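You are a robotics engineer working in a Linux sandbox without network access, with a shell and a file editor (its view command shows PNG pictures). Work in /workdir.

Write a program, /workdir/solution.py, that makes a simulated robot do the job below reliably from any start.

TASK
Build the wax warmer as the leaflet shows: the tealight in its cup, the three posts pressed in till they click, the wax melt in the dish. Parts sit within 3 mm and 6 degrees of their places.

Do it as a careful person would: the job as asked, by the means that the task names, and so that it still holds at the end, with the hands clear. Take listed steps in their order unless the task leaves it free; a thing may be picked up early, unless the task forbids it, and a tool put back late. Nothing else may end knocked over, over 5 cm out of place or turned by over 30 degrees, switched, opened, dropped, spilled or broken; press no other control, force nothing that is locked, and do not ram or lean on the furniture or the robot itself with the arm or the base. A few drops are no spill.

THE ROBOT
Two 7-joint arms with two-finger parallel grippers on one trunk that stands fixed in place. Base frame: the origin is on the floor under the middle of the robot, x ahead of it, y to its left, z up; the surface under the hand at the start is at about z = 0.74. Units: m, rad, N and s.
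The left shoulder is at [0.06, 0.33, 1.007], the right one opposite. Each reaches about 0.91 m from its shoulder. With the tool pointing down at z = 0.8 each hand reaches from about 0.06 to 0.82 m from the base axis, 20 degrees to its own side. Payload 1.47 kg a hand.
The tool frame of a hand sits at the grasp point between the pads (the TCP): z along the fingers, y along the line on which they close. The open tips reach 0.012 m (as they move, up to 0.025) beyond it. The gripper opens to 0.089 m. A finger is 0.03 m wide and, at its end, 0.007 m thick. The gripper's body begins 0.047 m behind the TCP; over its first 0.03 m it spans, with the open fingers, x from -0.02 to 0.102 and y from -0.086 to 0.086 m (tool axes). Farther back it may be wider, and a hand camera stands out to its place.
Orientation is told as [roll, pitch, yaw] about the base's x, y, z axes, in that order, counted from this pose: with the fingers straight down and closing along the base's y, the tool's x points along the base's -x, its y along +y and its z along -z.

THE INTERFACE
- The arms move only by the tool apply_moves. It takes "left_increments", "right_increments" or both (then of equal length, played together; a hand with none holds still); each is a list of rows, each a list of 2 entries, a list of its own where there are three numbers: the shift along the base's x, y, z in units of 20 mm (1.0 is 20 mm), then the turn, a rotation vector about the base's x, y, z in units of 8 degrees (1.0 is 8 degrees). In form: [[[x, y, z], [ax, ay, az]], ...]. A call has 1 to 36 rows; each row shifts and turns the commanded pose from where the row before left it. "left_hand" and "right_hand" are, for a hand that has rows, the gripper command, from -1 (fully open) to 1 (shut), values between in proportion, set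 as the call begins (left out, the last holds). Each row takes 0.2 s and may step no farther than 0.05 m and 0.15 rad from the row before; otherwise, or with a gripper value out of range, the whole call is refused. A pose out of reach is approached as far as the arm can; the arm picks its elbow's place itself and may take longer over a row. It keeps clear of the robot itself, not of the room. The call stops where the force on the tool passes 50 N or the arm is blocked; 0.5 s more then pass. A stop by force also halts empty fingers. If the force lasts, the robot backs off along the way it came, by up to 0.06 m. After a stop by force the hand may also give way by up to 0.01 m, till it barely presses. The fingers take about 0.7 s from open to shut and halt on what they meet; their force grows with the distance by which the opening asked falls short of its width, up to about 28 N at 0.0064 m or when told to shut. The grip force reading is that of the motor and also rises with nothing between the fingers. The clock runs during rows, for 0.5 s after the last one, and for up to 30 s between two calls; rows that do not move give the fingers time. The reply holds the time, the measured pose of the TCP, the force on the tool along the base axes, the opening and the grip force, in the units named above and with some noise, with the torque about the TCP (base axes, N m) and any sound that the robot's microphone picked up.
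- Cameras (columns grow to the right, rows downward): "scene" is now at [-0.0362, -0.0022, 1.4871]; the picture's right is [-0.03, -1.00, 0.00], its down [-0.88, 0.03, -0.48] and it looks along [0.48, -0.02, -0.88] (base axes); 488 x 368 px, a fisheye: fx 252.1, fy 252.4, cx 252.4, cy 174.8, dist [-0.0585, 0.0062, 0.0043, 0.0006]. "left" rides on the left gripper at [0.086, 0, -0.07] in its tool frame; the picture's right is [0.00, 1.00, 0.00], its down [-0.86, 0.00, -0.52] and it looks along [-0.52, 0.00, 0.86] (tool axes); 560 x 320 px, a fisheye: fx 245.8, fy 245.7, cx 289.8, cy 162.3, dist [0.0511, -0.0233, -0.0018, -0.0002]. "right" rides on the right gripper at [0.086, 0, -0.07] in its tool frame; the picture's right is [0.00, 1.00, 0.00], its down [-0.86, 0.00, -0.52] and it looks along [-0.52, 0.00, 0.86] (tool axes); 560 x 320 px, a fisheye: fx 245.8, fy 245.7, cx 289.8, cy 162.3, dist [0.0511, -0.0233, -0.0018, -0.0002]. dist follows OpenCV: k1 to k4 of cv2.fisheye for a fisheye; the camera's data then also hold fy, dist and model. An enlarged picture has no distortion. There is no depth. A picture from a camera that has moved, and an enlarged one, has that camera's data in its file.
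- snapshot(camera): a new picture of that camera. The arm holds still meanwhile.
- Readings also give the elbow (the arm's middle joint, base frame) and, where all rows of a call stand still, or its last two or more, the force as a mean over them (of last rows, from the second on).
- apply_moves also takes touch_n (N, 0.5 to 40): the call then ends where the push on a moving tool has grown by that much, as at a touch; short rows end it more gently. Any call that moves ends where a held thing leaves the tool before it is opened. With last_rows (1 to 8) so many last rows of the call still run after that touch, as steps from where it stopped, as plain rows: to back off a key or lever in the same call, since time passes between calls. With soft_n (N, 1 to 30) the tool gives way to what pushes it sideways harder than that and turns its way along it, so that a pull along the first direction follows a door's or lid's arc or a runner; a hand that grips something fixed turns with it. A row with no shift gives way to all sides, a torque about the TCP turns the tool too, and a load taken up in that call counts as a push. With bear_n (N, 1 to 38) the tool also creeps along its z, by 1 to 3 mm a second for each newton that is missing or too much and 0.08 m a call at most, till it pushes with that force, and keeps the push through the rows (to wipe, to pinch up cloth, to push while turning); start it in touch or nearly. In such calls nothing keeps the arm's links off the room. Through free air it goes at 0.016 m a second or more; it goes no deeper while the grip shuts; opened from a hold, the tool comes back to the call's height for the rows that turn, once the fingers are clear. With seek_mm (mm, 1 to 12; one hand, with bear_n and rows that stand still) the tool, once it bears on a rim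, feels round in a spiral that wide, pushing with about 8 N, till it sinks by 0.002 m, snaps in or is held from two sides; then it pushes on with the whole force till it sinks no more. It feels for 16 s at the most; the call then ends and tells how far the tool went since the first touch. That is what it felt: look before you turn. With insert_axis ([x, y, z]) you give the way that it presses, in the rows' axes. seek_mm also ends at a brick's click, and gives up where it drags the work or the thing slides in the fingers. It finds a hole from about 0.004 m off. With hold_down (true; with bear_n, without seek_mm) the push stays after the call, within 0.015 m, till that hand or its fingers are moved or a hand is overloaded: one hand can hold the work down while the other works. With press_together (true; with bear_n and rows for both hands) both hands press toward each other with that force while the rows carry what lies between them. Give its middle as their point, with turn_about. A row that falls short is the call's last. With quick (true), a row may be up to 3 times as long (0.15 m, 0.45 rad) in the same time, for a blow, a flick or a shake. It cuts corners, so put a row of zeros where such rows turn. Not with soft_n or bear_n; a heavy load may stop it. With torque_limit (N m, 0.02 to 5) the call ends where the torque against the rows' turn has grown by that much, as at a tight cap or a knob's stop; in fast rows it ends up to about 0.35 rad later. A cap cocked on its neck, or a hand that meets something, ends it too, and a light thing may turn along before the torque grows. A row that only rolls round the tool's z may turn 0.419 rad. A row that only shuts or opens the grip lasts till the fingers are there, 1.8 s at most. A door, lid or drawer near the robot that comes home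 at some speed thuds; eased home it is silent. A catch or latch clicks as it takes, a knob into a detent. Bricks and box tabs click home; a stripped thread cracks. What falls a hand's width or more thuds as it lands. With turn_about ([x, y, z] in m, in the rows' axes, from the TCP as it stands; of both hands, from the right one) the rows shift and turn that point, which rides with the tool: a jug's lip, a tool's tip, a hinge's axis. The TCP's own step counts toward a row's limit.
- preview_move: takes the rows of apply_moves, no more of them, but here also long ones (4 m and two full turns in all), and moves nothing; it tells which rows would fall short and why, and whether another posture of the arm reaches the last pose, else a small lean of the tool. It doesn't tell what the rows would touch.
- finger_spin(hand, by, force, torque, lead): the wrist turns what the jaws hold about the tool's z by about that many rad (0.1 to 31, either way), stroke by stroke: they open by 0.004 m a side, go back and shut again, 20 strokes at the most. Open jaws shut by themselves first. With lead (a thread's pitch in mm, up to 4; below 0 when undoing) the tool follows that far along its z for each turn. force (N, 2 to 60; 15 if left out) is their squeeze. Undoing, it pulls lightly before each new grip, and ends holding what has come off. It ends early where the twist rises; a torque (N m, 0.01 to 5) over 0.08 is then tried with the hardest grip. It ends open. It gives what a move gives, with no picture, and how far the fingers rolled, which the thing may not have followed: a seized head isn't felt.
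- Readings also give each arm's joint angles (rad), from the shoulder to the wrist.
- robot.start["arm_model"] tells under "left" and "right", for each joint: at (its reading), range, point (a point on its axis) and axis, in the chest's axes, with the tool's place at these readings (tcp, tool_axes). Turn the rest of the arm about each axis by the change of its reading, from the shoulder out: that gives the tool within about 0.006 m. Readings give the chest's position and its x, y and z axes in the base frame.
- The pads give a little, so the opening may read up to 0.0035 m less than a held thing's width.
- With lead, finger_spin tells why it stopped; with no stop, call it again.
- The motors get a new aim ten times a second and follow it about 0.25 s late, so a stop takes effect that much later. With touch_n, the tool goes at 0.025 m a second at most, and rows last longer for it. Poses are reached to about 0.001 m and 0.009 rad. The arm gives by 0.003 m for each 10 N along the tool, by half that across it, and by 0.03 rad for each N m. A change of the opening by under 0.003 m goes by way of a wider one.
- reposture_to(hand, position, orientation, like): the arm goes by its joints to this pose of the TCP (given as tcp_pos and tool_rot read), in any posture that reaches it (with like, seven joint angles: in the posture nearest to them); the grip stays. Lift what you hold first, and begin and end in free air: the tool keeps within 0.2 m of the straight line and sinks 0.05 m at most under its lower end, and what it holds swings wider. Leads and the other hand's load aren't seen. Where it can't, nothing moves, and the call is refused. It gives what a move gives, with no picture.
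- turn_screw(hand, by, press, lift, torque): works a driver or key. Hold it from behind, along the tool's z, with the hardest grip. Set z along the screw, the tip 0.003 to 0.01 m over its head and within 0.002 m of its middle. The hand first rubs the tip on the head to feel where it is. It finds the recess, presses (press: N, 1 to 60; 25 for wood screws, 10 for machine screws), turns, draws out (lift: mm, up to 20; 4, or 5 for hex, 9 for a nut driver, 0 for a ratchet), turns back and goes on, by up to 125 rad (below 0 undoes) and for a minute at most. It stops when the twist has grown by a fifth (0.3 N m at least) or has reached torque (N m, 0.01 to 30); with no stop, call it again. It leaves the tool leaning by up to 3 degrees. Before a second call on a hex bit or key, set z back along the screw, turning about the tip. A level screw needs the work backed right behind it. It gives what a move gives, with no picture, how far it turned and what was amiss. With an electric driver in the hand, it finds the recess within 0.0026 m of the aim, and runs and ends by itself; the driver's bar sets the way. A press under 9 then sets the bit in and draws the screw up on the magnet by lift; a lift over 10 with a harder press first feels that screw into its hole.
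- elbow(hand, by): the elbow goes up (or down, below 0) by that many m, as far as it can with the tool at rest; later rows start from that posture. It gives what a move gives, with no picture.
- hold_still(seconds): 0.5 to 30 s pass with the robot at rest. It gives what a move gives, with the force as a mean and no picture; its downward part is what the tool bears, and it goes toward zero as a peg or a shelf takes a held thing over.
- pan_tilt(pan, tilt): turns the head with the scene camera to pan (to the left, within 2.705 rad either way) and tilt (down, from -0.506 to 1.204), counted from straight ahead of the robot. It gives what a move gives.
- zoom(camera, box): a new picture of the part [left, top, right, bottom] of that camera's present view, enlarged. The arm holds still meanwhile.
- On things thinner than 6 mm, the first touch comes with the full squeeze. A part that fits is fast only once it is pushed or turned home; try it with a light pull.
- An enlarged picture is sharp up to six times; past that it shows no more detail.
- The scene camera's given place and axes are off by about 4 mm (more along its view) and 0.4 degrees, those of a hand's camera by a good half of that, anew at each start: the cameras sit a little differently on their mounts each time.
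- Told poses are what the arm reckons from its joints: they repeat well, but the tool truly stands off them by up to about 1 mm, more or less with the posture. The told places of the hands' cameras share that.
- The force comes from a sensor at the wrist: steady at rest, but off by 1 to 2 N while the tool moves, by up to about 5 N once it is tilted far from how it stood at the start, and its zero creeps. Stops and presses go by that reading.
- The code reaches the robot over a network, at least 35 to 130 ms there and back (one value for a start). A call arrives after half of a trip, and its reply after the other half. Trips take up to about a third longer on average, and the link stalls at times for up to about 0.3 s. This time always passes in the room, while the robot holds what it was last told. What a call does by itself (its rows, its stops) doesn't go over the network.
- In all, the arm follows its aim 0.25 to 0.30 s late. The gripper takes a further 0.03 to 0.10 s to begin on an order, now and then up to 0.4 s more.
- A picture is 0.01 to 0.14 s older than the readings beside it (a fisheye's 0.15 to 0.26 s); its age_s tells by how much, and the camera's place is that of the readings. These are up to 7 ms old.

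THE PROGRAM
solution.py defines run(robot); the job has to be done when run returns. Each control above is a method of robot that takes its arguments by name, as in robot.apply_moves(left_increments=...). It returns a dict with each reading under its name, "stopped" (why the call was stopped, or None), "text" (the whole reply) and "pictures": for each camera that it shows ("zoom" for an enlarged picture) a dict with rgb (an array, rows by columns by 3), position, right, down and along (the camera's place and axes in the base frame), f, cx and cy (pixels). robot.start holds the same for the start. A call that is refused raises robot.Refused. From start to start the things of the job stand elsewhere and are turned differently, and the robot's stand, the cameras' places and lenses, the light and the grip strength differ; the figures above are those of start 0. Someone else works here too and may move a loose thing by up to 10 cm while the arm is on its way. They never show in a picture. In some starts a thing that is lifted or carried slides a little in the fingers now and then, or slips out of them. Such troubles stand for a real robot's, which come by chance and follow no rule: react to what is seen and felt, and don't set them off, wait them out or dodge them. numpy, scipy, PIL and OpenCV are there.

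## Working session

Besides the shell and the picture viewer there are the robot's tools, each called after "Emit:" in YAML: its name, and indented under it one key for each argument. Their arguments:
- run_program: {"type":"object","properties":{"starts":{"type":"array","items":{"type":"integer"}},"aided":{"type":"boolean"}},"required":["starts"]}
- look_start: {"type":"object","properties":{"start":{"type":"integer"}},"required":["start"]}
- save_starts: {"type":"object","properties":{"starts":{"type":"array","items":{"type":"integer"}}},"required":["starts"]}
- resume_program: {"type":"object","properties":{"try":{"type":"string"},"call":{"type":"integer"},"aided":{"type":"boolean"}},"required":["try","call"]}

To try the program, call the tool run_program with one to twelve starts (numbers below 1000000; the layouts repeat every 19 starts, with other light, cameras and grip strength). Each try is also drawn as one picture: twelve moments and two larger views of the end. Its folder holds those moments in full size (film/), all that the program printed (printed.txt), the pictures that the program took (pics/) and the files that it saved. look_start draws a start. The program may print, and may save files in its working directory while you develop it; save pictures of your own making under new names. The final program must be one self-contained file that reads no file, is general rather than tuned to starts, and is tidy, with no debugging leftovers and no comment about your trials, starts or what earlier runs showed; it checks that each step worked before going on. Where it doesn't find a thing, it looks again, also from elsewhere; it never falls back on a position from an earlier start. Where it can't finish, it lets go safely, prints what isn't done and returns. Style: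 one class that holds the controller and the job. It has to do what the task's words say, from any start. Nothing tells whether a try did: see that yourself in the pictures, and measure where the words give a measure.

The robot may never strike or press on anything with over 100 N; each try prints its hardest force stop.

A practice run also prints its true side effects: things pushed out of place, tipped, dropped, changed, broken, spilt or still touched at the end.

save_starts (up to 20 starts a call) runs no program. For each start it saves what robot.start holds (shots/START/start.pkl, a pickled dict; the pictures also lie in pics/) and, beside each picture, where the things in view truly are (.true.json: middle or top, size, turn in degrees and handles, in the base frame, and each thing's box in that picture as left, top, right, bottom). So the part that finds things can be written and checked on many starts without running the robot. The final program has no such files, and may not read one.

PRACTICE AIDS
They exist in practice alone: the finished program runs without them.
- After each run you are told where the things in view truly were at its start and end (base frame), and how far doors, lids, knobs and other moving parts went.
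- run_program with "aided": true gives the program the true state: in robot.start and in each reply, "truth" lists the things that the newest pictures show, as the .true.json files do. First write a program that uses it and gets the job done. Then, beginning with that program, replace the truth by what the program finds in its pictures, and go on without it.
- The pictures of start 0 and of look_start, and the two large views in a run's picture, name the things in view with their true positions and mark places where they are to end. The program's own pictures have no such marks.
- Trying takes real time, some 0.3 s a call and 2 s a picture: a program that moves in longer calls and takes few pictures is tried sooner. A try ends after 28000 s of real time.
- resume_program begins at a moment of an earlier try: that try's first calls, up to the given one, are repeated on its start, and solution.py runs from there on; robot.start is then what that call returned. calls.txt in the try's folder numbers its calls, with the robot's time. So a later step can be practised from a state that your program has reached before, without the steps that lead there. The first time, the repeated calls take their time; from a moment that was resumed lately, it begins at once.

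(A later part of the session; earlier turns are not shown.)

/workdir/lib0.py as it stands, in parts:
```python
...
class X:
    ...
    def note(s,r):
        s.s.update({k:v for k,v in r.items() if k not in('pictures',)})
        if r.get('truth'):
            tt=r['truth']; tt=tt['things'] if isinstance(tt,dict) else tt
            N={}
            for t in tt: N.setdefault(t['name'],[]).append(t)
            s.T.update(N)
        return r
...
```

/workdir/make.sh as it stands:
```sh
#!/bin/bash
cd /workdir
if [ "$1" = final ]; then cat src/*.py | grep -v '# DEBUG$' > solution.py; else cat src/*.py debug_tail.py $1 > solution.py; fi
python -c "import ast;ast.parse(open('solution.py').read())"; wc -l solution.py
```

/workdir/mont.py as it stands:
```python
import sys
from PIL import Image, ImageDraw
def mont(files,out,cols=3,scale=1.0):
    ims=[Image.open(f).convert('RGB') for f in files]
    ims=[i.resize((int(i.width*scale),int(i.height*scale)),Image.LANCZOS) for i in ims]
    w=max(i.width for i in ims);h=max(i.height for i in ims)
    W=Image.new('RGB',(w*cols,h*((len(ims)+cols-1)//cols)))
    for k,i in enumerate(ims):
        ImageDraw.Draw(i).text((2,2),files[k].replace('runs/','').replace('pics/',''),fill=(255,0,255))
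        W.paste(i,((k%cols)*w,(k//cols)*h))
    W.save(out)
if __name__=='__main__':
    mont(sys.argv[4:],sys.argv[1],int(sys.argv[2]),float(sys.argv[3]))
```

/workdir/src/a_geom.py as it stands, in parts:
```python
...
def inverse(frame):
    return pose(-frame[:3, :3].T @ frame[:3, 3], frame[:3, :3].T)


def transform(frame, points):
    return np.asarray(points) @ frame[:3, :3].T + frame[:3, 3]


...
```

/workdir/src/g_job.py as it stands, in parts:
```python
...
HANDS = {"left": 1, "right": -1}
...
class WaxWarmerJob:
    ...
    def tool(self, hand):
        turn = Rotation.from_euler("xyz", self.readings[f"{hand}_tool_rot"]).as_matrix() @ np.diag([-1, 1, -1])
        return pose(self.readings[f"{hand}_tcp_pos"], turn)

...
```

```bash
cd /workdir; ./brief.sh runs/020_*
```

```text
== runs/020_start10 543s c261
224s c100 down post gap 0 short 7.9 [0.0, 0.4, -0.5]
227s c101 down post gap 0 short -2.1 snap [-2.5, 3.0, 3.4]
351s c159 held 0.44+0.29 0.59+0.47 0.57+0.48 [ 3.4 -2.3 1.1] | err [-0.8 -0.1 0.7] tilt 3.1 1 v033
543s c261 VERDICT OK cu 0.0,-0,0 te 0.0,0,0 ri -0.6,0,0 di 0.0,0,0 me 1.4,0,0 po -0.1,0,0 po -0.0,0,0 po 0.1,0,0 t 484.6
== runs/020_start11 518s c260
220s c99 down post gap 0 short 10.1 [-0.6, -0.6, 0.4]
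226s c103 SETBACK the left hand fell short
518s c260 VERDICT OK cu 0.0,-0,0 te 1.0,0,0 ri 0.2,0,0 di 1.4,0,0 me 1.4,0,0 po -0.2,0,0 po 0.2,0,0 po 0.3,0,0 t 450.5
== runs/020_start4 546s c283
169s c78 seated 0.79 [ 0.5 -0.5 0.1] 2.0 | err [ 0.4 -3. -0.5] tilt 2.3 0 v015
211s c99 held 0.40+0.45 0.40+0.29 0.50+0.52 [-3.2 9.9 -6.5] | err [-2.9 8.3 -6.8] tilt 0.3 0 v019
221s c106 held 0.46+0.27 0.30+0.04 0.32+0.49 [ 1.6 0.1 -0.2] | err [-1.2 8.7 -6.9] tilt 0.4 1 v022
227s c108 down post gap 0 short 6.6 [0.1, 0.3, 0.8]
229s c109 down post gap 0 short 6.6 [-1.3, 0.6, 2.1]
232s c110 down post gap 0 short 5.6 [-1.4, -1.0, 12.7]
245s c115 held 0.34+0.08 0.19+0.04 0.33+0.43 [ 0.4 -10.2 8. ] | err [ 0.4 -1.5 0.8] tilt 1.7 1 v025
314s c152 down post gap 0 short 9.4 [-0.4, -0.5, -1.0]
321s c156 SETBACK the left hand fell short
546s c283 VERDICT OK cu 1.0,-0,0 te 1.4,0,0 ri 0.2,0,0 di 1.0,0,0 me 0.0,0,0 po 0.0,0,0 po 0.3,0,0 po -0.1,0,0 t 491.9
== runs/020_start5 558s c294
271s c130 down post gap 0 short 9.9 [-0.4, 0.0, -0.2]
324s c158 sidebase 0.39 [-1.6 1.6 1.1]
325s c158 held 0.30+0.14 0.44+0.16 0.27+0.49 [12.8 -9.9 -8.7] | err [-5. 1.9 14.2] tilt 15.3 14 v033
337s c165 sidebase 0.38 [-1.5 1.5 0.7]
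338s c165 held 0.35+0.34 0.57+0.10 0.37+0.47 [ 3.8 -4.2 -10.1] | err [ 3.1 -4.6 4.2] tilt 1.5 1 v036
350s c172 sidebase 0.39 [-0.8 2.1 0.3]
351s c172 held 0.40+0.45 0.53+0.08 0.41+0.49 [1.3 0.9 0.5] | err [ 3.7 -3.8 5.5] tilt 0.5 1 v039
356s c174 down post gap 0 short 18.8 [0.1, -0.4, 0.3]
363s c179 sidebase 0.38 [-0.8 1.2 0.6]
364s c179 held 0.39+0.11 0.55+0.10 0.31+0.44 [-2.3 -0.2 -0.6] | err [ 3. -5.2 4. ] tilt 1.1 2 v042
368s c181 down post gap 0 short 18.0 [0.5, -0.3, -0.1]
375s c186 sidebase 0.39 [-1. 1.3 0.3]
376s c186 held 0.37+0.08 0.47+0.08 0.65+0.51 [-7.7 7.1 -5.3] | err [-3.3 1. -1.3] tilt 1.6 2 v045
387s c193 sidebase 0.41 [-1. 1.1 0.5]
388s c193 held 0.62+0.53 0.46+0.10 0.62+0.53 [ 0.2 -0.2 -0.1] | err [-2.8 0.9 -1.1] tilt 0.2 1 v048
558s c294 VERDICT OK cu 0.0,-0,0 te 0.0,0,0 ri -0.2,0,0 di 0.0,0,0 me 0.0,0,0 po -0.5,0,0 po -0.4,0,0 po 0.3,0,0 t 488.2
== runs/020_start6 530s c264
139s c54 inspect right tealight 0.61 | err [-0.8 0.3 -2.8] tilt 16.1 16 v009
223s c99 down post gap 0 short 10.1 [-0.7, -0.3, -0.2]
231s c103 SETBACK the left hand fell short
352s c161 down post gap 0 short 10.0 [-0.1, 0.1, -0.1]
354s c162 down post gap 0 short 9.0 [-0.1, -0.5, -0.7]
530s c264 VERDICT OK cu 0.0,-0,0 te 0.0,0,0 ri -0.6,0,0 di 1.0,0,0 me 1.4,0,0 po 0.1,0,0 po 0.6,0,0 po -0.3,0,0 t 455.0
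== runs/020_start8 547s c275
288s c130 down post gap 0 short 10.1 [-0.7, 0.5, -1.3]
340s c158 held 0.23+0.40 0.48+0.13 0.34+0.48 [ 4.4 -5.6 -9.8] | err [ 4.6 -3.4 3.9] tilt 1.2 1 v033
352s c165 held 0.31+0.41 0.48+0.07 0.55+0.46 [-3. 4.7 -5.3] | err [ 1.1 0.7 -0.1] tilt 1.1 2 v036
426s c203 held 0.61+0.56 0.63+0.57 0.63+0.57 [ 0.2 -0.1 -3.9] | err [1.8 1. 0.9] tilt 0.0 0 yaw 0.0 v046
547s c275 VERDICT OK cu 0.0,-0,0 te 0.0,0,0 ri 0.0,0,0 di 1.4,0,0 me 1.0,0,0 po -0.7,0,0 po 0.7,0,0 po 0.6,0,0 t 480.4
```

```bash
cd /workdir && grep -E " c(99|10[0-4]) " runs/020_start11/log.txt | cut -c1-120; sed -n 100,104p runs/020_start11/calls.txt | cut -c1-250; r=runs/020_start; python mont.py pics/m.png 4 0.65 ${r}4/v019* ${r}4/v020* ${r}5/v033* ${r}5/v034* ${r}8/v033* ${r}8/v034* ${r}10/v033* ${r}10/v034*
```

```text
220s c99 down post gap 0 short 10.1  [-0.6, -0.6, 0.4]
222s c100 heard snap
222s c100 down post gap 0 short -0.3 snap [-2.7, 2.0, 7.0]
226s c103 SETBACK the left hand fell short
100 176.7 s apply_moves
101 178.9 s apply_moves
102 180.7 s apply_moves
103 182.7 s apply_moves
104 186.8 s apply_moves
```

View /workdir/pics/m.png

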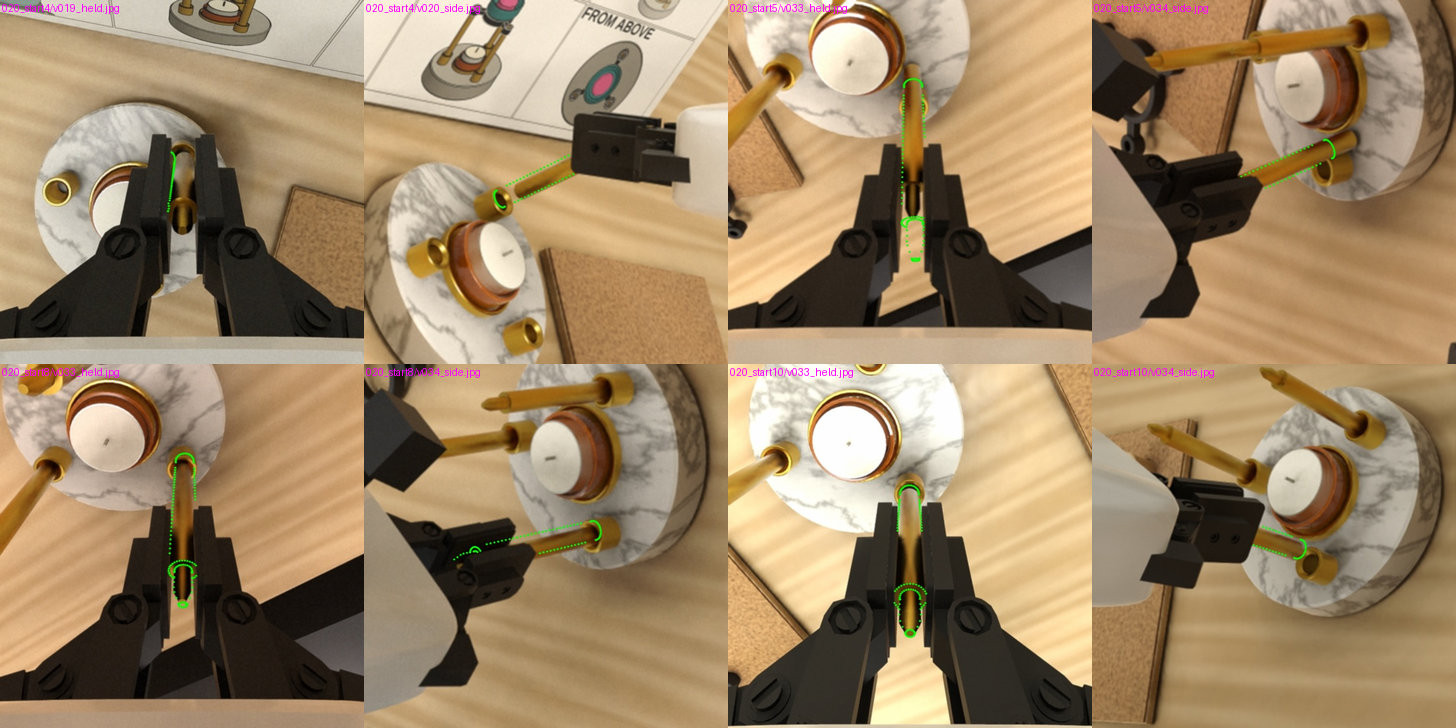

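```bash
cd /workdir && grep -E " c1(4[4-9]|5[0-8]) " runs/020_start8/log.txt | sed -E 's/ +/ /g'| cut -c1-120; sed -n 145,158p runs/020_start8/calls.txt | tr '\n' ';'; python - <<'P'
import pickle,glob
d=pickle.load(open(sorted(glob.glob('/workdir/runs/020_start8/k*held.pkl'))[0],'rb')); print(d['readings'].keys()); print(d['readings']['text'][:600])
P
cat > h_trace.py <<'P'
_call3=WaxWarmerJob.call
def _c3(self,control,**k):
    r=_call3(self,control,**k)
    for h in HANDS:
        if control=='apply_moves' and f'{h}_increments' in k and r[f'{h}_grip_force']>5 and r.get('truth'):
            T=self.tool(h); t=min((t for t in r['truth'] if t['name'] in _NAMES),key=lambda t:np.linalg.norm(t['centre']-T[:3,3]),default=None)
            if t: self.note('trace',t['name'],np.round(transform(inverse(T),t['centre'])*1000),t['tilt'],T[:3,3],len(k[f'{h}_increments']),r[f'{h}_contact_force'],list(r.get('pictures') or []))
    return r
WaxWarmerJob.call=_c3
P
./make.sh h_trace.py
```

```text
316s c145 inspect left post 0.76 | err [ 0.1 1.5 -0.9] tilt 0.5 0 v030
316s c145 plan left True 1 0.9 lean 0 0 cost 0.0
319s c147 check 0.67 | err [ 0.3 1.5 -0.4] tilt 0.4 0 v031
325s c150 grip 0.0097 27.9 [-1. 0.8 0.1] [0.0, 0.2, -0.3]
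333s c155 base 0.62 | err [ 0.8 1.3 -0. ] tilt 0.1 0 yaw 0.0 v032
339s c158 sidebase 0.48 [1.9 0.3 0.1]
340s c158 held 0.23+0.40 0.48+0.13 0.34+0.48 [ 4.4 -5.6 -9.8] | err [ 4.6 -3.4 3.9] tilt 1.2 1 v033
340s c158 side | err [ 4.6 -3.4 3.9] tilt 1.2 1 v034
145 260.6 s zoom;146 264.9 s apply_moves;147 264.9 s zoom;148 266.3 s apply_moves;149 271.3 s apply_moves;150 273.3 s apply_moves;151 275.1 s apply_moves;152 276.4 s apply_moves;153 281.0 s apply_moves;154 282.4 s apply_moves;155 282.5 s zoom;156 282.8 s zoom;157 285.3 s apply_moves;158 285.4 s zoom;dict_keys(['stopped', 'text', 'time', 'left_tcp_pos', 'left_tool_rot', 'left_contact_force', 'left_ft_torque', 'left_grip_width', 'left_grip_force', 'left_joint angles', 'left_elbow', 'right_tcp_pos', 'right_tool_rot', 'right_contact_force', 'right_ft_torque', 'right_grip_width', 'right_grip_force', 'right_joint angles', 'right_elbow', 'chest position', 'chest axes', 'head pan, tilt', 'truth', 'arm_model', 'left_mean force', 'right_mean force', "left joints allow a turn about the tool's z of", '1.54 times; it has an f, cx and cy of its own', "right joints allow a turn about the tool's z of", 'taken', '2.70 times; it has an f, cx and cy of its own', '3.01 times; it has an f, cx and cy of its own', '2.44 times; it has an f, cx and cy of its own', '2.73 times; it has an f, cx and cy of its own', '2.67 times; it has an f, cx and cy of its own', '4.08 times; it has an f, cx and cy of its own', '4.02 times; it has an f, cx and cy of its own', '1.82 times; it has an f, cx and cy of its own', '2.91 times; it has an f, cx and cy of its own', '7.39 times; it has an f, cx and cy of its own'])
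7.39 times; it has an f, cx and cy of its own
1452 solution.py
```

Emit:
run_program:
  starts: [8,12,13,14,15,16]
  aided: true

```text
start 8: the program ran to its end; ended at 473 s after 263 calls; force stops 0; side effects: none; picture: runs/021_start8/film.png
truly, at the start (base frame, m): warmer base middle [0.461, 0.006, 0.76], turned -10.0 degrees; amber candle cup middle [0.643, -0.287, 0.756], turned -172.0 degrees; white tealight middle [0.557, -0.354, 0.761], turned -125.0 degrees; three-armed ring middle [0.499, 0.219, 0.75], turned 62.0 degrees; melt dish middle [0.727, -0.337, 0.761], turned -46.0 degrees; flower wax melt middle [0.67, -0.09, 0.749], turned -131.0 degrees; brass post middle [0.687, 0.265, 0.794], turned 90.0 degrees; brass post middle [0.687, 0.205, 0.794], turned 90.0 degrees; brass post middle [0.687, 0.145, 0.794], turned 90.0 degrees; teal t-shirt middle [0.623, 0.534, 0.79], its own corners (two of the hem, then the upper outer ends) [[0.722, 0.491, 0.746], [0.69, 0.51, 0.745], [0.72, 0.574, 0.775], [0.72, 0.559, 0.748]], the middle of its top edge [0.564, 0.556, 0.822], 12% lying open; washing basket middle [0.62, 0.54, 0.782], turned -90.0 degrees; dish board middle [0.626, -0.279, 0.744], turned -88.0 degrees
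truly, at the end (base frame, m): warmer base middle [0.461, 0.005, 0.76], turned -10.0 degrees; amber candle cup middle [0.461, 0.005, 0.773], turned -136.0 degrees; white tealight middle [0.461, 0.006, 0.782], turned -89.0 degrees; three-armed ring middle [0.463, 0.016, 0.849], turned -10.0 degrees; melt dish middle [0.461, 0.005, 0.859], turned -11.0 degrees; flower wax melt middle [0.462, 0.006, 0.867], turned -114.0 degrees; brass post middle [0.494, -0.023, 0.812], turned 51.0 degrees; brass post middle [0.468, 0.049, 0.812], turned 65.0 degrees; brass post middle [0.419, -0.01, 0.812], turned 65.0 degrees; teal t-shirt middle [0.623, 0.534, 0.79], its own corners (two of the hem, then the upper outer ends) [[0.722, 0.491, 0.746], [0.69, 0.51, 0.745], [0.72, 0.574, 0.775], [0.72, 0.559, 0.748]], the middle of its top edge [0.564, 0.556, 0.822], 12% lying open; washing basket middle [0.62, 0.54, 0.782], turned -90.0 degrees; dish board middle [0.626, -0.279, 0.744], turned -88.0 degrees; folded teal t-shirt middle [0.679, -0.579, 0.769], turned -89.0 degrees; folded teal t-shirt middle [0.696, -0.574, 0.749], turned -91.0 degrees; post board middle [0.625, 0.205, 0.754], turned -90.0 degrees
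Setback: the left hand fell short
The wax warmer is built.

start 12: the program ran to its end; ended at 501 s after 288 calls; force stops 0; side effects: none; picture: runs/021_start12/film.png
truly, at the start (base frame, m): warmer base middle [0.581, -0.082, 0.76], turned -88.0 degrees; amber candle cup middle [0.55, -0.236, 0.755], turned -34.0 degrees; white tealight middle [0.63, -0.461, 0.752], turned 118.0 degrees; three-armed ring middle [0.404, -0.071, 0.745], turned 31.0 degrees; melt dish middle [0.504, -0.321, 0.761], turned -6.0 degrees; flower wax melt middle [0.388, -0.216, 0.749], turned -96.0 degrees; brass post middle [0.637, 0.165, 0.794], turned 90.0 degrees; brass post middle [0.637, 0.105, 0.794], turned 90.0 degrees; brass post middle [0.637, 0.045, 0.794], turned 90.0 degrees; teal t-shirt middle [0.573, 0.434, 0.79], its own corners (two of the hem, then the upper outer ends) [[0.672, 0.391, 0.746], [0.64, 0.41, 0.745], [0.67, 0.474, 0.775], [0.67, 0.459, 0.748]], the middle of its top edge [0.515, 0.456, 0.822], 12% lying open; dish board middle [0.575, -0.335, 0.744], turned -90.0 degrees; washing basket middle [0.57, 0.44, 0.782], turned -90.0 degrees
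truly, at the end (base frame, m): warmer base middle [0.582, -0.082, 0.76], turned -89.0 degrees; amber candle cup middle [0.582, -0.081, 0.773], turned -95.0 degrees; white tealight middle [0.582, -0.081, 0.782], turned 118.0 degrees; three-armed ring middle [0.593, -0.081, 0.849], turned -89.0 degrees; melt dish middle [0.583, -0.081, 0.859], turned 25.0 degrees; flower wax melt middle [0.582, -0.081, 0.867], turned -74.0 degrees; brass post middle [0.559, -0.044, 0.812], turned 62.0 degrees; brass post middle [0.626, -0.081, 0.812], turned 76.0 degrees; brass post middle [0.56, -0.12, 0.812], turned 76.0 degrees; teal t-shirt middle [0.573, 0.434, 0.79], its own corners (two of the hem, then the upper outer ends) [[0.672, 0.391, 0.746], [0.64, 0.41, 0.745], [0.67, 0.474, 0.775], [0.67, 0.459, 0.748]], the middle of its top edge [0.515, 0.456, 0.822], 12% lying open; washing basket middle [0.57, 0.44, 0.782], turned -90.0 degrees; dish board middle [0.575, -0.335, 0.744], turned -90.0 degrees; folded teal t-shirt middle [0.629, -0.679, 0.769], turned -89.0 degrees; folded teal t-shirt middle [0.646, -0.674, 0.749], turned -91.0 degrees
Setback: the left hand fell short
Setback: the left hand fell short
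Setback: stopped in row 8 (right hand): the held thing left the tool; the commanded pose is now the measured one
Setback: the ring isn't in its seat
The wax warmer is built.

start 13: the program ran to its end; ended at 465 s after 263 calls; force stops 0; side effects: none; picture: runs/021_start13/film.png
truly, at the start (base frame, m): warmer base middle [0.587, 0.001, 0.76], turned 172.0 degrees; amber candle cup middle [0.368, -0.327, 0.747], turned 73.0 degrees; white tealight middle [0.536, -0.246, 0.761], turned 56.0 degrees; three-armed ring middle [0.382, 0.122, 0.745], turned -31.0 degrees; melt dish middle [0.615, -0.142, 0.761], turned 22.0 degrees; flower wax melt middle [0.461, -0.205, 0.754], turned 58.0 degrees; brass post middle [0.637, 0.265, 0.794], turned 90.0 degrees; brass post middle [0.637, 0.205, 0.794], turned 90.0 degrees; brass post middle [0.637, 0.145, 0.794], turned 90.0 degrees; post board middle [0.575, 0.205, 0.754], turned -90.0 degrees; dish board middle [0.575, -0.235, 0.744], turned -90.0 degrees; teal t-shirt middle [0.573, 0.534, 0.79], its own corners (two of the hem, then the upper outer ends) [[0.672, 0.491, 0.746], [0.64, 0.51, 0.745], [0.67, 0.574, 0.775], [0.67, 0.559, 0.748]], the middle of its top edge [0.514, 0.556, 0.822], 12% lying open; washing basket middle [0.57, 0.54, 0.782], turned -90.0 degrees
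truly, at the end (base frame, m): warmer base middle [0.587, 0.001, 0.76], turned 171.0 degrees; amber candle cup middle [0.588, 0.001, 0.773], turned 50.0 degrees; white tealight middle [0.587, 0.001, 0.782], turned 75.0 degrees; three-armed ring middle [0.598, 0.005, 0.849], turned -69.0 degrees; melt dish middle [0.588, 0.001, 0.859], turned 44.0 degrees; flower wax melt middle [0.588, 0.001, 0.867], turned 6.0 degrees; brass post middle [0.581, -0.042, 0.812], turned 52.0 degrees; brass post middle [0.628, 0.017, 0.812], turned 81.0 degrees; brass post middle [0.553, 0.029, 0.812], turned 67.0 degrees; teal t-shirt middle [0.573, 0.534, 0.79], its own corners (two of the hem, then the upper outer ends) [[0.672, 0.491, 0.746], [0.64, 0.51, 0.745], [0.67, 0.574, 0.775], [0.67, 0.559, 0.748]], the middle of its top edge [0.514, 0.556, 0.822], 12% lying open; washing basket middle [0.57, 0.54, 0.782], turned -90.0 degrees; folded teal t-shirt middle [0.629, -0.579, 0.769], turned -89.0 degrees; folded teal t-shirt middle [0.646, -0.574, 0.749], turned -91.0 degrees; dish board middle [0.575, -0.235, 0.744], turned -90.0 degrees; post board middle [0.575, 0.205, 0.754], turned -90.0 degrees
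The wax warmer is built.

start 14: the program ran to its end; ended at 453 s after 260 calls; force stops 0; side effects: none; picture: runs/021_start14/film.png
truly, at the start (base frame, m): warmer base middle [0.471, -0.079, 0.76], turned -177.0 degrees; amber candle cup middle [0.629, -0.28, 0.756], turned -28.0 degrees; white tealight middle [0.527, -0.26, 0.761], turned 17.0 degrees; three-armed ring middle [0.392, 0.156, 0.748], turned 18.0 degrees; melt dish middle [0.39, -0.362, 0.752], turned 93.0 degrees; flower wax melt middle [0.583, -0.143, 0.749], turned -47.0 degrees; brass post middle [0.576, 0.214, 0.794], turned 101.0 degrees; brass post middle [0.587, 0.155, 0.794], turned 101.0 degrees; brass post middle [0.598, 0.096, 0.794], turned 101.0 degrees; teal t-shirt middle [0.573, 0.484, 0.79], its own corners (two of the hem, then the upper outer ends) [[0.672, 0.441, 0.746], [0.64, 0.46, 0.745], [0.67, 0.524, 0.775], [0.67, 0.509, 0.748]], the middle of its top edge [0.515, 0.506, 0.822], 12% lying open; washing basket middle [0.57, 0.49, 0.782], turned -90.0 degrees; dish board middle [0.579, -0.289, 0.744], turned -88.0 degrees
truly, at the end (base frame, m): warmer base middle [0.471, -0.079, 0.76], turned -177.0 degrees; amber candle cup middle [0.471, -0.079, 0.773], turned -10.0 degrees; white tealight middle [0.472, -0.079, 0.782], turned 36.0 degrees; three-armed ring middle [0.48, -0.073, 0.849], turned -57.0 degrees; melt dish middle [0.472, -0.079, 0.859], turned 126.0 degrees; flower wax melt middle [0.472, -0.079, 0.867], turned -27.0 degrees; brass post middle [0.474, -0.123, 0.812], turned 73.0 degrees; brass post middle [0.508, -0.055, 0.812], turned 73.0 degrees; brass post middle [0.432, -0.059, 0.812], turned 89.0 degrees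; teal t-shirt middle [0.573, 0.484, 0.79], its own corners (two of the hem, then the upper outer ends) [[0.672, 0.441, 0.746], [0.64, 0.46, 0.745], [0.67, 0.524, 0.775], [0.67, 0.509, 0.748]], the middle of its top edge [0.515, 0.506, 0.822], 12% lying open; washing basket middle [0.57, 0.49, 0.782], turned -90.0 degrees; dish board middle [0.579, -0.289, 0.744], turned -88.0 degrees; folded teal t-shirt middle [0.629, -0.629, 0.769], turned -89.0 degrees; folded teal t-shirt middle [0.646, -0.624, 0.749], turned -91.0 degrees; post board middle [0.526, 0.144, 0.754], turned -79.0 degrees
The wax warmer is built.

start 15: the program ran to its end; ended at 463 s after 258 calls; force stops 0; side effects: none; picture: runs/021_start15/film.png
truly, at the start (base frame, m): warmer base middle [0.598, 0.042, 0.76], turned -103.0 degrees; amber candle cup middle [0.478, -0.204, 0.756], turned -9.0 degrees; white tealight middle [0.474, 0.005, 0.752], turned 172.0 degrees; three-armed ring middle [0.513, 0.339, 0.754], turned -89.0 degrees; melt dish middle [0.666, -0.237, 0.761], turned -103.0 degrees; flower wax melt middle [0.559, -0.185, 0.758], turned -122.0 degrees; brass post middle [0.637, 0.315, 0.794], turned 90.0 degrees; brass post middle [0.637, 0.255, 0.794], turned 90.0 degrees; brass post middle [0.637, 0.195, 0.794], turned 90.0 degrees; dish board middle [0.575, -0.185, 0.744], turned -90.0 degrees; post board middle [0.575, 0.255, 0.754], turned -90.0 degrees; wax warmer leaflet middle [0.814, 0.076, 0.873], turned -94.0 degrees
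truly, at the end (base frame, m): warmer base middle [0.599, 0.042, 0.76], turned -103.0 degrees; amber candle cup middle [0.599, 0.042, 0.773], turned 8.0 degrees; white tealight middle [0.599, 0.042, 0.782], turned -174.0 degrees; three-armed ring middle [0.61, 0.039, 0.849], turned -103.0 degrees; melt dish middle [0.6, 0.042, 0.859], turned -86.0 degrees; flower wax melt middle [0.6, 0.042, 0.867], turned -88.0 degrees; brass post middle [0.586, 0.084, 0.812], turned 62.0 degrees; brass post middle [0.569, 0.009, 0.812], turned 62.0 degrees; brass post middle [0.642, 0.032, 0.812], turned 78.0 degrees; teal t-shirt middle [0.573, 0.584, 0.79], its own corners (two of the hem, then the upper outer ends) [[0.672, 0.541, 0.746], [0.64, 0.56, 0.745], [0.67, 0.624, 0.775], [0.67, 0.609, 0.748]], the middle of its top edge [0.514, 0.606, 0.822], 12% lying open; folded teal t-shirt middle [0.629, -0.529, 0.769], turned -89.0 degrees; washing basket middle [0.57, 0.59, 0.782], turned -90.0 degrees; folded teal t-shirt middle [0.646, -0.524, 0.749], turned -91.0 degrees; post board middle [0.575, 0.255, 0.754], turned -90.0 degrees; dish board middle [0.575, -0.185, 0.744], turned -90.0 degrees
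The wax warmer is built.

start 16: the program ran to its end; ended at 471 s after 270 calls; force stops 0; side effects: none; picture: runs/021_start16/film.png
truly, at the start (base frame, m): warmer base middle [0.702, -0.132, 0.76], turned -69.0 degrees; amber candle cup middle [0.755, -0.286, 0.756], turned 69.0 degrees; white tealight middle [0.55, -0.069, 0.752], turned 131.0 degrees; three-armed ring middle [0.562, 0.132, 0.752], turned -162.0 degrees; melt dish middle [0.665, -0.4, 0.761], turned 115.0 degrees; flower wax melt middle [0.553, -0.168, 0.749], turned 141.0 degrees; brass post middle [0.737, 0.165, 0.794], turned 90.0 degrees; brass post middle [0.737, 0.105, 0.794], turned 90.0 degrees; brass post middle [0.737, 0.045, 0.794], turned 90.0 degrees; post board middle [0.675, 0.105, 0.754], turned -90.0 degrees; teal t-shirt middle [0.673, 0.434, 0.79], its own corners (two of the hem, then the upper outer ends) [[0.772, 0.391, 0.746], [0.74, 0.41, 0.745], [0.77, 0.474, 0.775], [0.77, 0.459, 0.748]], the middle of its top edge [0.615, 0.456, 0.822], 12% lying open
truly, at the end (base frame, m): warmer base middle [0.702, -0.133, 0.76], turned -69.0 degrees; amber candle cup middle [0.703, -0.132, 0.773], turned 97.0 degrees; white tealight middle [0.703, -0.132, 0.782], turned 122.0 degrees; three-armed ring middle [0.701, -0.143, 0.849], turned 170.0 degrees; melt dish middle [0.703, -0.132, 0.859], turned 150.0 degrees; flower wax melt middle [0.703, -0.132, 0.867], turned 125.0 degrees; brass post middle [0.668, -0.105, 0.812], turned 65.0 degrees; brass post middle [0.744, -0.117, 0.812], turned 73.0 degrees; brass post middle [0.695, -0.176, 0.812], turned 71.0 degrees; teal t-shirt middle [0.673, 0.434, 0.79], its own corners (two of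 the hem, then the upper outer ends) [[0.772, 0.391, 0.746], [0.74, 0.41, 0.745], [0.77, 0.474, 0.775], [0.77, 0.459, 0.748]], the middle of its top edge [0.615, 0.456, 0.822], 12% lying open; washing basket middle [0.67, 0.44, 0.782], turned -90.0 degrees; dish board middle [0.684, -0.357, 0.744], turned -93.0 degrees
Setback: the melt has moved
The wax warmer is built.
```

```bash
cd /workdir; ./brief.sh runs/021_* | grep -v trace; grep "trace brass" runs/021_start8/log.txt | sed -E 's/ +/ /g' | tail -14
```

```text
== runs/021_start12 593s c288
229s c87 check 0.61 | err [-0.4 2.7 -0.4] tilt 1.0 0 v017
252s c98 held 0.35+0.50 0.34+0.50 0.18+0.51 [-0. 0.2 0.4] | err [0. 2.9 1. ] tilt 0.8 1 v019
258s c100 down post gap 0 short 9.6 [-0.2, 0.4, -0.2]
266s c104 SETBACK the left hand fell short
352s c148 check 0.62 | err [-1.2 2.7 -0.3] tilt 0.5 0 v031
364s c156 base 0.58 | err [0.2 2.7 1.3] tilt 0.1 0 yaw 0.3 v032
369s c159 held 0.66+0.61 0.71+0.62 0.29+0.58 [ 0.2 -0.1 1.1] | err [0.2 3. 0.2] tilt 0.2 0 v033
374s c161 down post gap 0 short 9.6 [-0.1, 0.4, -0.6]
381s c165 SETBACK the left hand fell short
417s c189 SETBACK stopped in row 8 (right hand): the held thing left the tool; the commanded pose is now the measured one
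422s c192 seated 0.08145265652049642 [ 3.2 7.2 -0.9] 0.7 | err [95.7 12.5 93.6] tilt 0.6 23 yaw -22.9 v040
422s c192 SETBACK the ring isn't in its seat
429s c194 inspect right ring 0.13 | err [74.7 7. 98.7] tilt 12.7 23 yaw 2.0 v041
437s c196 inspect right ring 0.18 | err [93.3 4.8 18.9] tilt 12.3 23 yaw -24.9 v042
451s c204 inspect right ring 0.35 | err [ 0. -0.9 -2.2] tilt 16.0 23 yaw -3.2 v043
457s c207 check 0.39 | err [ 0.1 -1.7 -2.6] tilt 16.8 23 yaw -3.6 v044
482s c218 held 0.58+0.71 0.61+0.71 0.60+0.71 [-0.3 -0.2 4.1] | err [-0.9 -0.4 -0.5] tilt 3.2 4 yaw -0.8 v046
576s c277 held 0.48+0.52 0.49+0.22 0.48+0.57 [ 0.2 0.2 -0.4] | err [-0.1 -0.7 0.2] tilt 0.6 0 yaw -15.0 v060
593s c288 VERDICT OK cu 1.0,-0,0 te 1.0,0,0 ri 0.0,0,0 di 1.4,0,0 me 1.0,0,0 po 0.4,0,0 po 0.0,0,0 po -0.1,0,0 t 500.9
== runs/021_start13 539s c263
367s c160 down post gap 0 short 9.3 [-0.5, 0.1, -0.6]
369s c161 down post gap 0 short 9.2 [0.0, -0.1, -0.5]
539s c263 VERDICT OK cu 1.0,-0,0 te 0.0,0,0 ri 0.7,0,0 di 1.0,0,0 me 1.0,0,0 po -0.6,0,0 po 0.0,0,0 po 0.0,0,0 t 464.8
== runs/021_start14 531s c260
366s c158 down post gap 0 short 10.5 [-0.2, 0.2, -0.5]
531s c260 VERDICT OK cu 0.0,-0,0 te 1.0,0,0 ri -0.2,0,0 di 1.0,0,0 me 1.0,0,0 po 0.1,0,0 po 0.1,0,0 po -0.2,0,0 t 452.4
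== runs/021_start15 534s c258
192s c70 held 0.69+0.26 0.75+0.27 0.47+0.27 [ 0.1 -0. -4.8] | err [-0.2 -0.9 0.2] tilt 0.3 0 v012
254s c99 sidebase 0.41 [-2.1 0.1 1.4]
363s c157 sidebase 0.37 [-1.7 -0.4 1.6]
534s c258 VERDICT OK cu 0.0,-0,0 te 0.0,0,0 ri 0.4,0,0 di 1.0,0,0 me 1.0,0,0 po -0.0,0,0 po 0.6,0,0 po 0.1,0,0 t 462.4
== runs/021_start16 543s c270
304s c127 held 0.24+0.45 0.55+0.04 0.25+0.43 [ 1.5 0.7 -0.3] | err [ 2.4 0.2 15.4] tilt 0.9 0 v026
309s c129 down post gap 0 short 15.5 snap [2.8, -0.9, 0.0]
411s c187 held 0.53+0.61 0.55+0.62 0.55+0.62 [-0.2 -0. -3. ] | err [0.7 0. 0.8] tilt 0.8 1 yaw 0.4 v040
462s c216 sidebase 0.39 [ 0.7 3.4 -2.3]
491s c235 check 0.00541191836503152 | err [-40. 29.4 0.3] tilt 0.5 0 yaw 0.9 v052
493s c237 SETBACK the melt has moved
543s c270 VERDICT OK cu 1.4,-0,0 te 1.4,0,0 ri -1.0,0,0 di 1.4,0,0 me 1.4,0,0 po 0.0,0,0 po 0.9,0,0 po -0.4,0,0 t 470.5
== runs/021_start8 535s c263
361s c159 down post gap 0 short 9.9 [-1.1, 0.8, -1.1]
362s c160 down post gap 0 short 9.4 [-0.5, 0.2, -0.8]
369s c164 SETBACK the left hand fell short
535s c263 VERDICT OK cu 0.0,-0,0 te 1.0,0,0 ri 0.2,0,0 di 0.0,0,0 me 1.4,0,0 po -0.7,0,0 po 0.6,0,0 po 0.6,0,0 t 472.5
295s c122 trace brass post [ 1. 1. 21.] 0 [0.685 0.206 0.853] 3 [-0.4, 0.2, -1.1] []
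298s c123 trace brass post [ 1. 1. 22.] 1 [0.467 0.049 0.873] 16 [-0.2, 0.7, -1.3] []
299s c124 trace brass post [ 1. 0. 22.] 1 [0.467 0.049 0.858] 4 [-0.6, 0.4, -0.9] []
308s c129 trace brass post [ 1. 0. 21.] 0 [0.468 0.05 0.856] 3 [-0.5, 0.4, -1.1] []
312s c130 trace brass post [ 1. 1. 21.] 0 [0.468 0.05 0.833] 17 [-0.4, 0.3, 0.1] []
341s c149 trace brass post [ 1. 1. 19.] 0 [0.686 0.146 0.814] 5 [-0.2, 0.5, -0.5] []
343s c150 trace brass post [ 1. 1. 19.] 0 [0.686 0.146 0.839] 6 [-0.2, 0.1, -1.5] []
344s c151 trace brass post [ 0. 1. 20.] 0 [0.686 0.146 0.852] 3 [-0.2, -0.3, -1.1] []
348s c152 trace brass post [ 0. 0. 20.] 1 [ 0.42 -0.009 0.873] 20 [-0.5, 0.2, -1.2] []
349s c153 trace brass post [ 1. 1. 20.] 1 [ 0.42 -0.01 0.858] 4 [-0.6, 0.1, -0.8] []
358s c158 trace brass post [ 1. 1. 20.] 0 [ 0.42 -0.01 0.854] 3 [-0.3, 0.3, -0.6] []
361s c159 trace brass post [ 1. 0. 20.] 1 [ 0.42 -0.009 0.842] 17 [-1.1, 0.8, -1.1] []
362s c160 trace brass post [ 1. 1. 20.] 2 [ 0.42 -0.01 0.842] 10 [-0.5, 0.2, -0.8] []
365s c161 trace brass post [ 1. 1. 20.] 1 [ 0.42 -0.009 0.832] 10 [-4.4, 5.3, 8.8] []
```

```bash
cd /workdir && f(){ grep -E " c($2) " runs/021_start$1/log.txt | grep -E "trace|grip|plan|SETB" | sed -E 's/ +/ /g;s/\[\]//' | cut -d' ' -f2- | cut -c1-100; echo; }; f 16 '11[3-9]|12[0-4]'; f 15 '6[0-7]'; f 12 '17[0-9]|18[0-9]'; f 16 '17[0-9]|18[0-5]'; f 12 '20[4-9]|21[0-5]'; f 12 '10[0-4]'
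```

```text
c114 plan right True 1 3.4 lean 30 29 cost 0.0
c119 trace brass post [-11. -1. 24.] 0 [0.735 0.043 0.82 ] 5 [0.0, -1.0, 0.4] 
c119 grip 0.01 27.9 [ 0.5 -0.3 0.6] [0.0, -1.0, 0.4]
c120 trace brass post [-18. -2. 38.] 1 [0.735 0.042 0.845] 6 [0.0, -1.1, -0.6] 
c121 trace brass post [-18. -1. 37.] 1 [0.735 0.043 0.857] 3 [0.2, -1.5, -0.1] 
c122 trace brass post [-18. -1. 37.] 1 [ 0.694 -0.177 0.878] 14 [0.4, -1.1, -0.5] 
c123 trace brass post [-19. -1. 38.] 1 [ 0.693 -0.177 0.864] 4 [-0.7, -1.2, 1.4] 

c62 trace white tealight [-0. -0. 19.] 0 [0.474 0.004 0.772] 5 [-0.1, 0.2, -0.1] 
c62 grip 0.0378 20.7 [ 0.4 -0.4 0.3] [-0.1, 0.2, -0.1]
c63 trace white tealight [-0. 1. 20.] 0 [0.475 0.004 0.796] 6 [-0.1, 0.2, -0.2] 
c64 trace white tealight [-0. -0. 20.] 0 [0.475 0.006 0.819] 4 [0.2, 0.2, -0.6] 
c65 trace white tealight [-1. 0. 24.] 0 [0.599 0.042 0.838] 9 [0.0, 0.0, -0.2] 
c66 trace white tealight [-0. 1. 24.] 0 [0.599 0.042 0.831] 3 [-0.3, 0.3, -0.3] 

c178 plan right True 1 1.3 lean 0 0 cost 0.3
c184 trace three-armed ring [-12. -10. 19.] 0 [ 0.416 -0.081 0.764] 5 [1.0, 0.1, -0.3] 
c184 grip 0.0544 28.2 [0. 0.1 0. ] [1.0, 0.1, -0.3]
c185 trace three-armed ring [-13. -11. 19.] 0 [ 0.417 -0.08 0.789] 6 [0.9, -0.1, -0.6] 
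c186 trace three-armed ring [-12. -11. 18.] 0 [ 0.416 -0.08 0.822] 5 [1.0, -0.1, -0.7] 
c187 trace brass post [ 56. -36. 62.] 0 [ 0.503 -0.081 0.874] 13 [1.0, -0.4, 1.3] 
c189 SETBACK stopped in row 8 (right hand): the held thing left the tool; the commanded pose is now 

c173 plan right True 1 2.1 lean 21 15 cost 0.0
c179 trace three-armed ring [-15. 9. 20.] 8 [0.559 0.145 0.775] 5 [0.0, -1.5, 0.5] 
c179 grip 0.0544 27.5 [0.5 0.1 0.7] [0.0, -1.5, 0.5]
c180 trace three-armed ring [-15. 9. 20.] 8 [0.555 0.144 0.799] 6 [-0.3, -1.2, 0.1] 
c181 trace three-armed ring [-15. 9. 20.] 8 [0.554 0.145 0.821] 4 [-0.5, -1.5, 0.0] 
c182 trace three-armed ring [-16. 9. 22.] 1 [ 0.706 -0.131 0.905] 20 [-0.4, -1.1, -0.2] 
c183 trace three-armed ring [-17. 9. 22.] 1 [ 0.706 -0.131 0.897] 3 [-0.1, -0.8, 0.1] 

c204 plan right True 1 3.9 lean 16 15 cost 0.0
c210 trace three-armed ring [ 2. 1. 21.] 23 [ 0.483 -0.085 0.774] 5 [0.9, -0.2, -0.1] 
c210 grip 0.0556 28.2 [0.5 0.7 0. ] [0.9, -0.2, -0.1]
c211 trace three-armed ring [ 2. 0. 21.] 23 [ 0.476 -0.089 0.798] 6 [1.2, -0.2, -0.9] 
c212 trace three-armed ring [ 2. 0. 22.] 23 [ 0.477 -0.088 0.822] 4 [1.0, -0.2, -0.6] 
c213 trace three-armed ring [ 2. -0. 19.] 4 [ 0.587 -0.082 0.905] 23 [1.0, -0.1, -0.6] 
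c214 trace three-armed ring [ 2. -1. 19.] 4 [ 0.587 -0.082 0.896] 3 [0.9, 0.0, -0.5] 

c100 trace brass post [-4. 1. 24.] 2 [ 0.626 -0.078 0.846] 17 [-0.2, 0.4, -0.2] 
c101 trace brass post [-4. 1. 24.] 0 [ 0.625 -0.077 0.836] 10 [-0.9, 3.2, 6.0] 
c104 SETBACK the left hand fell short
```

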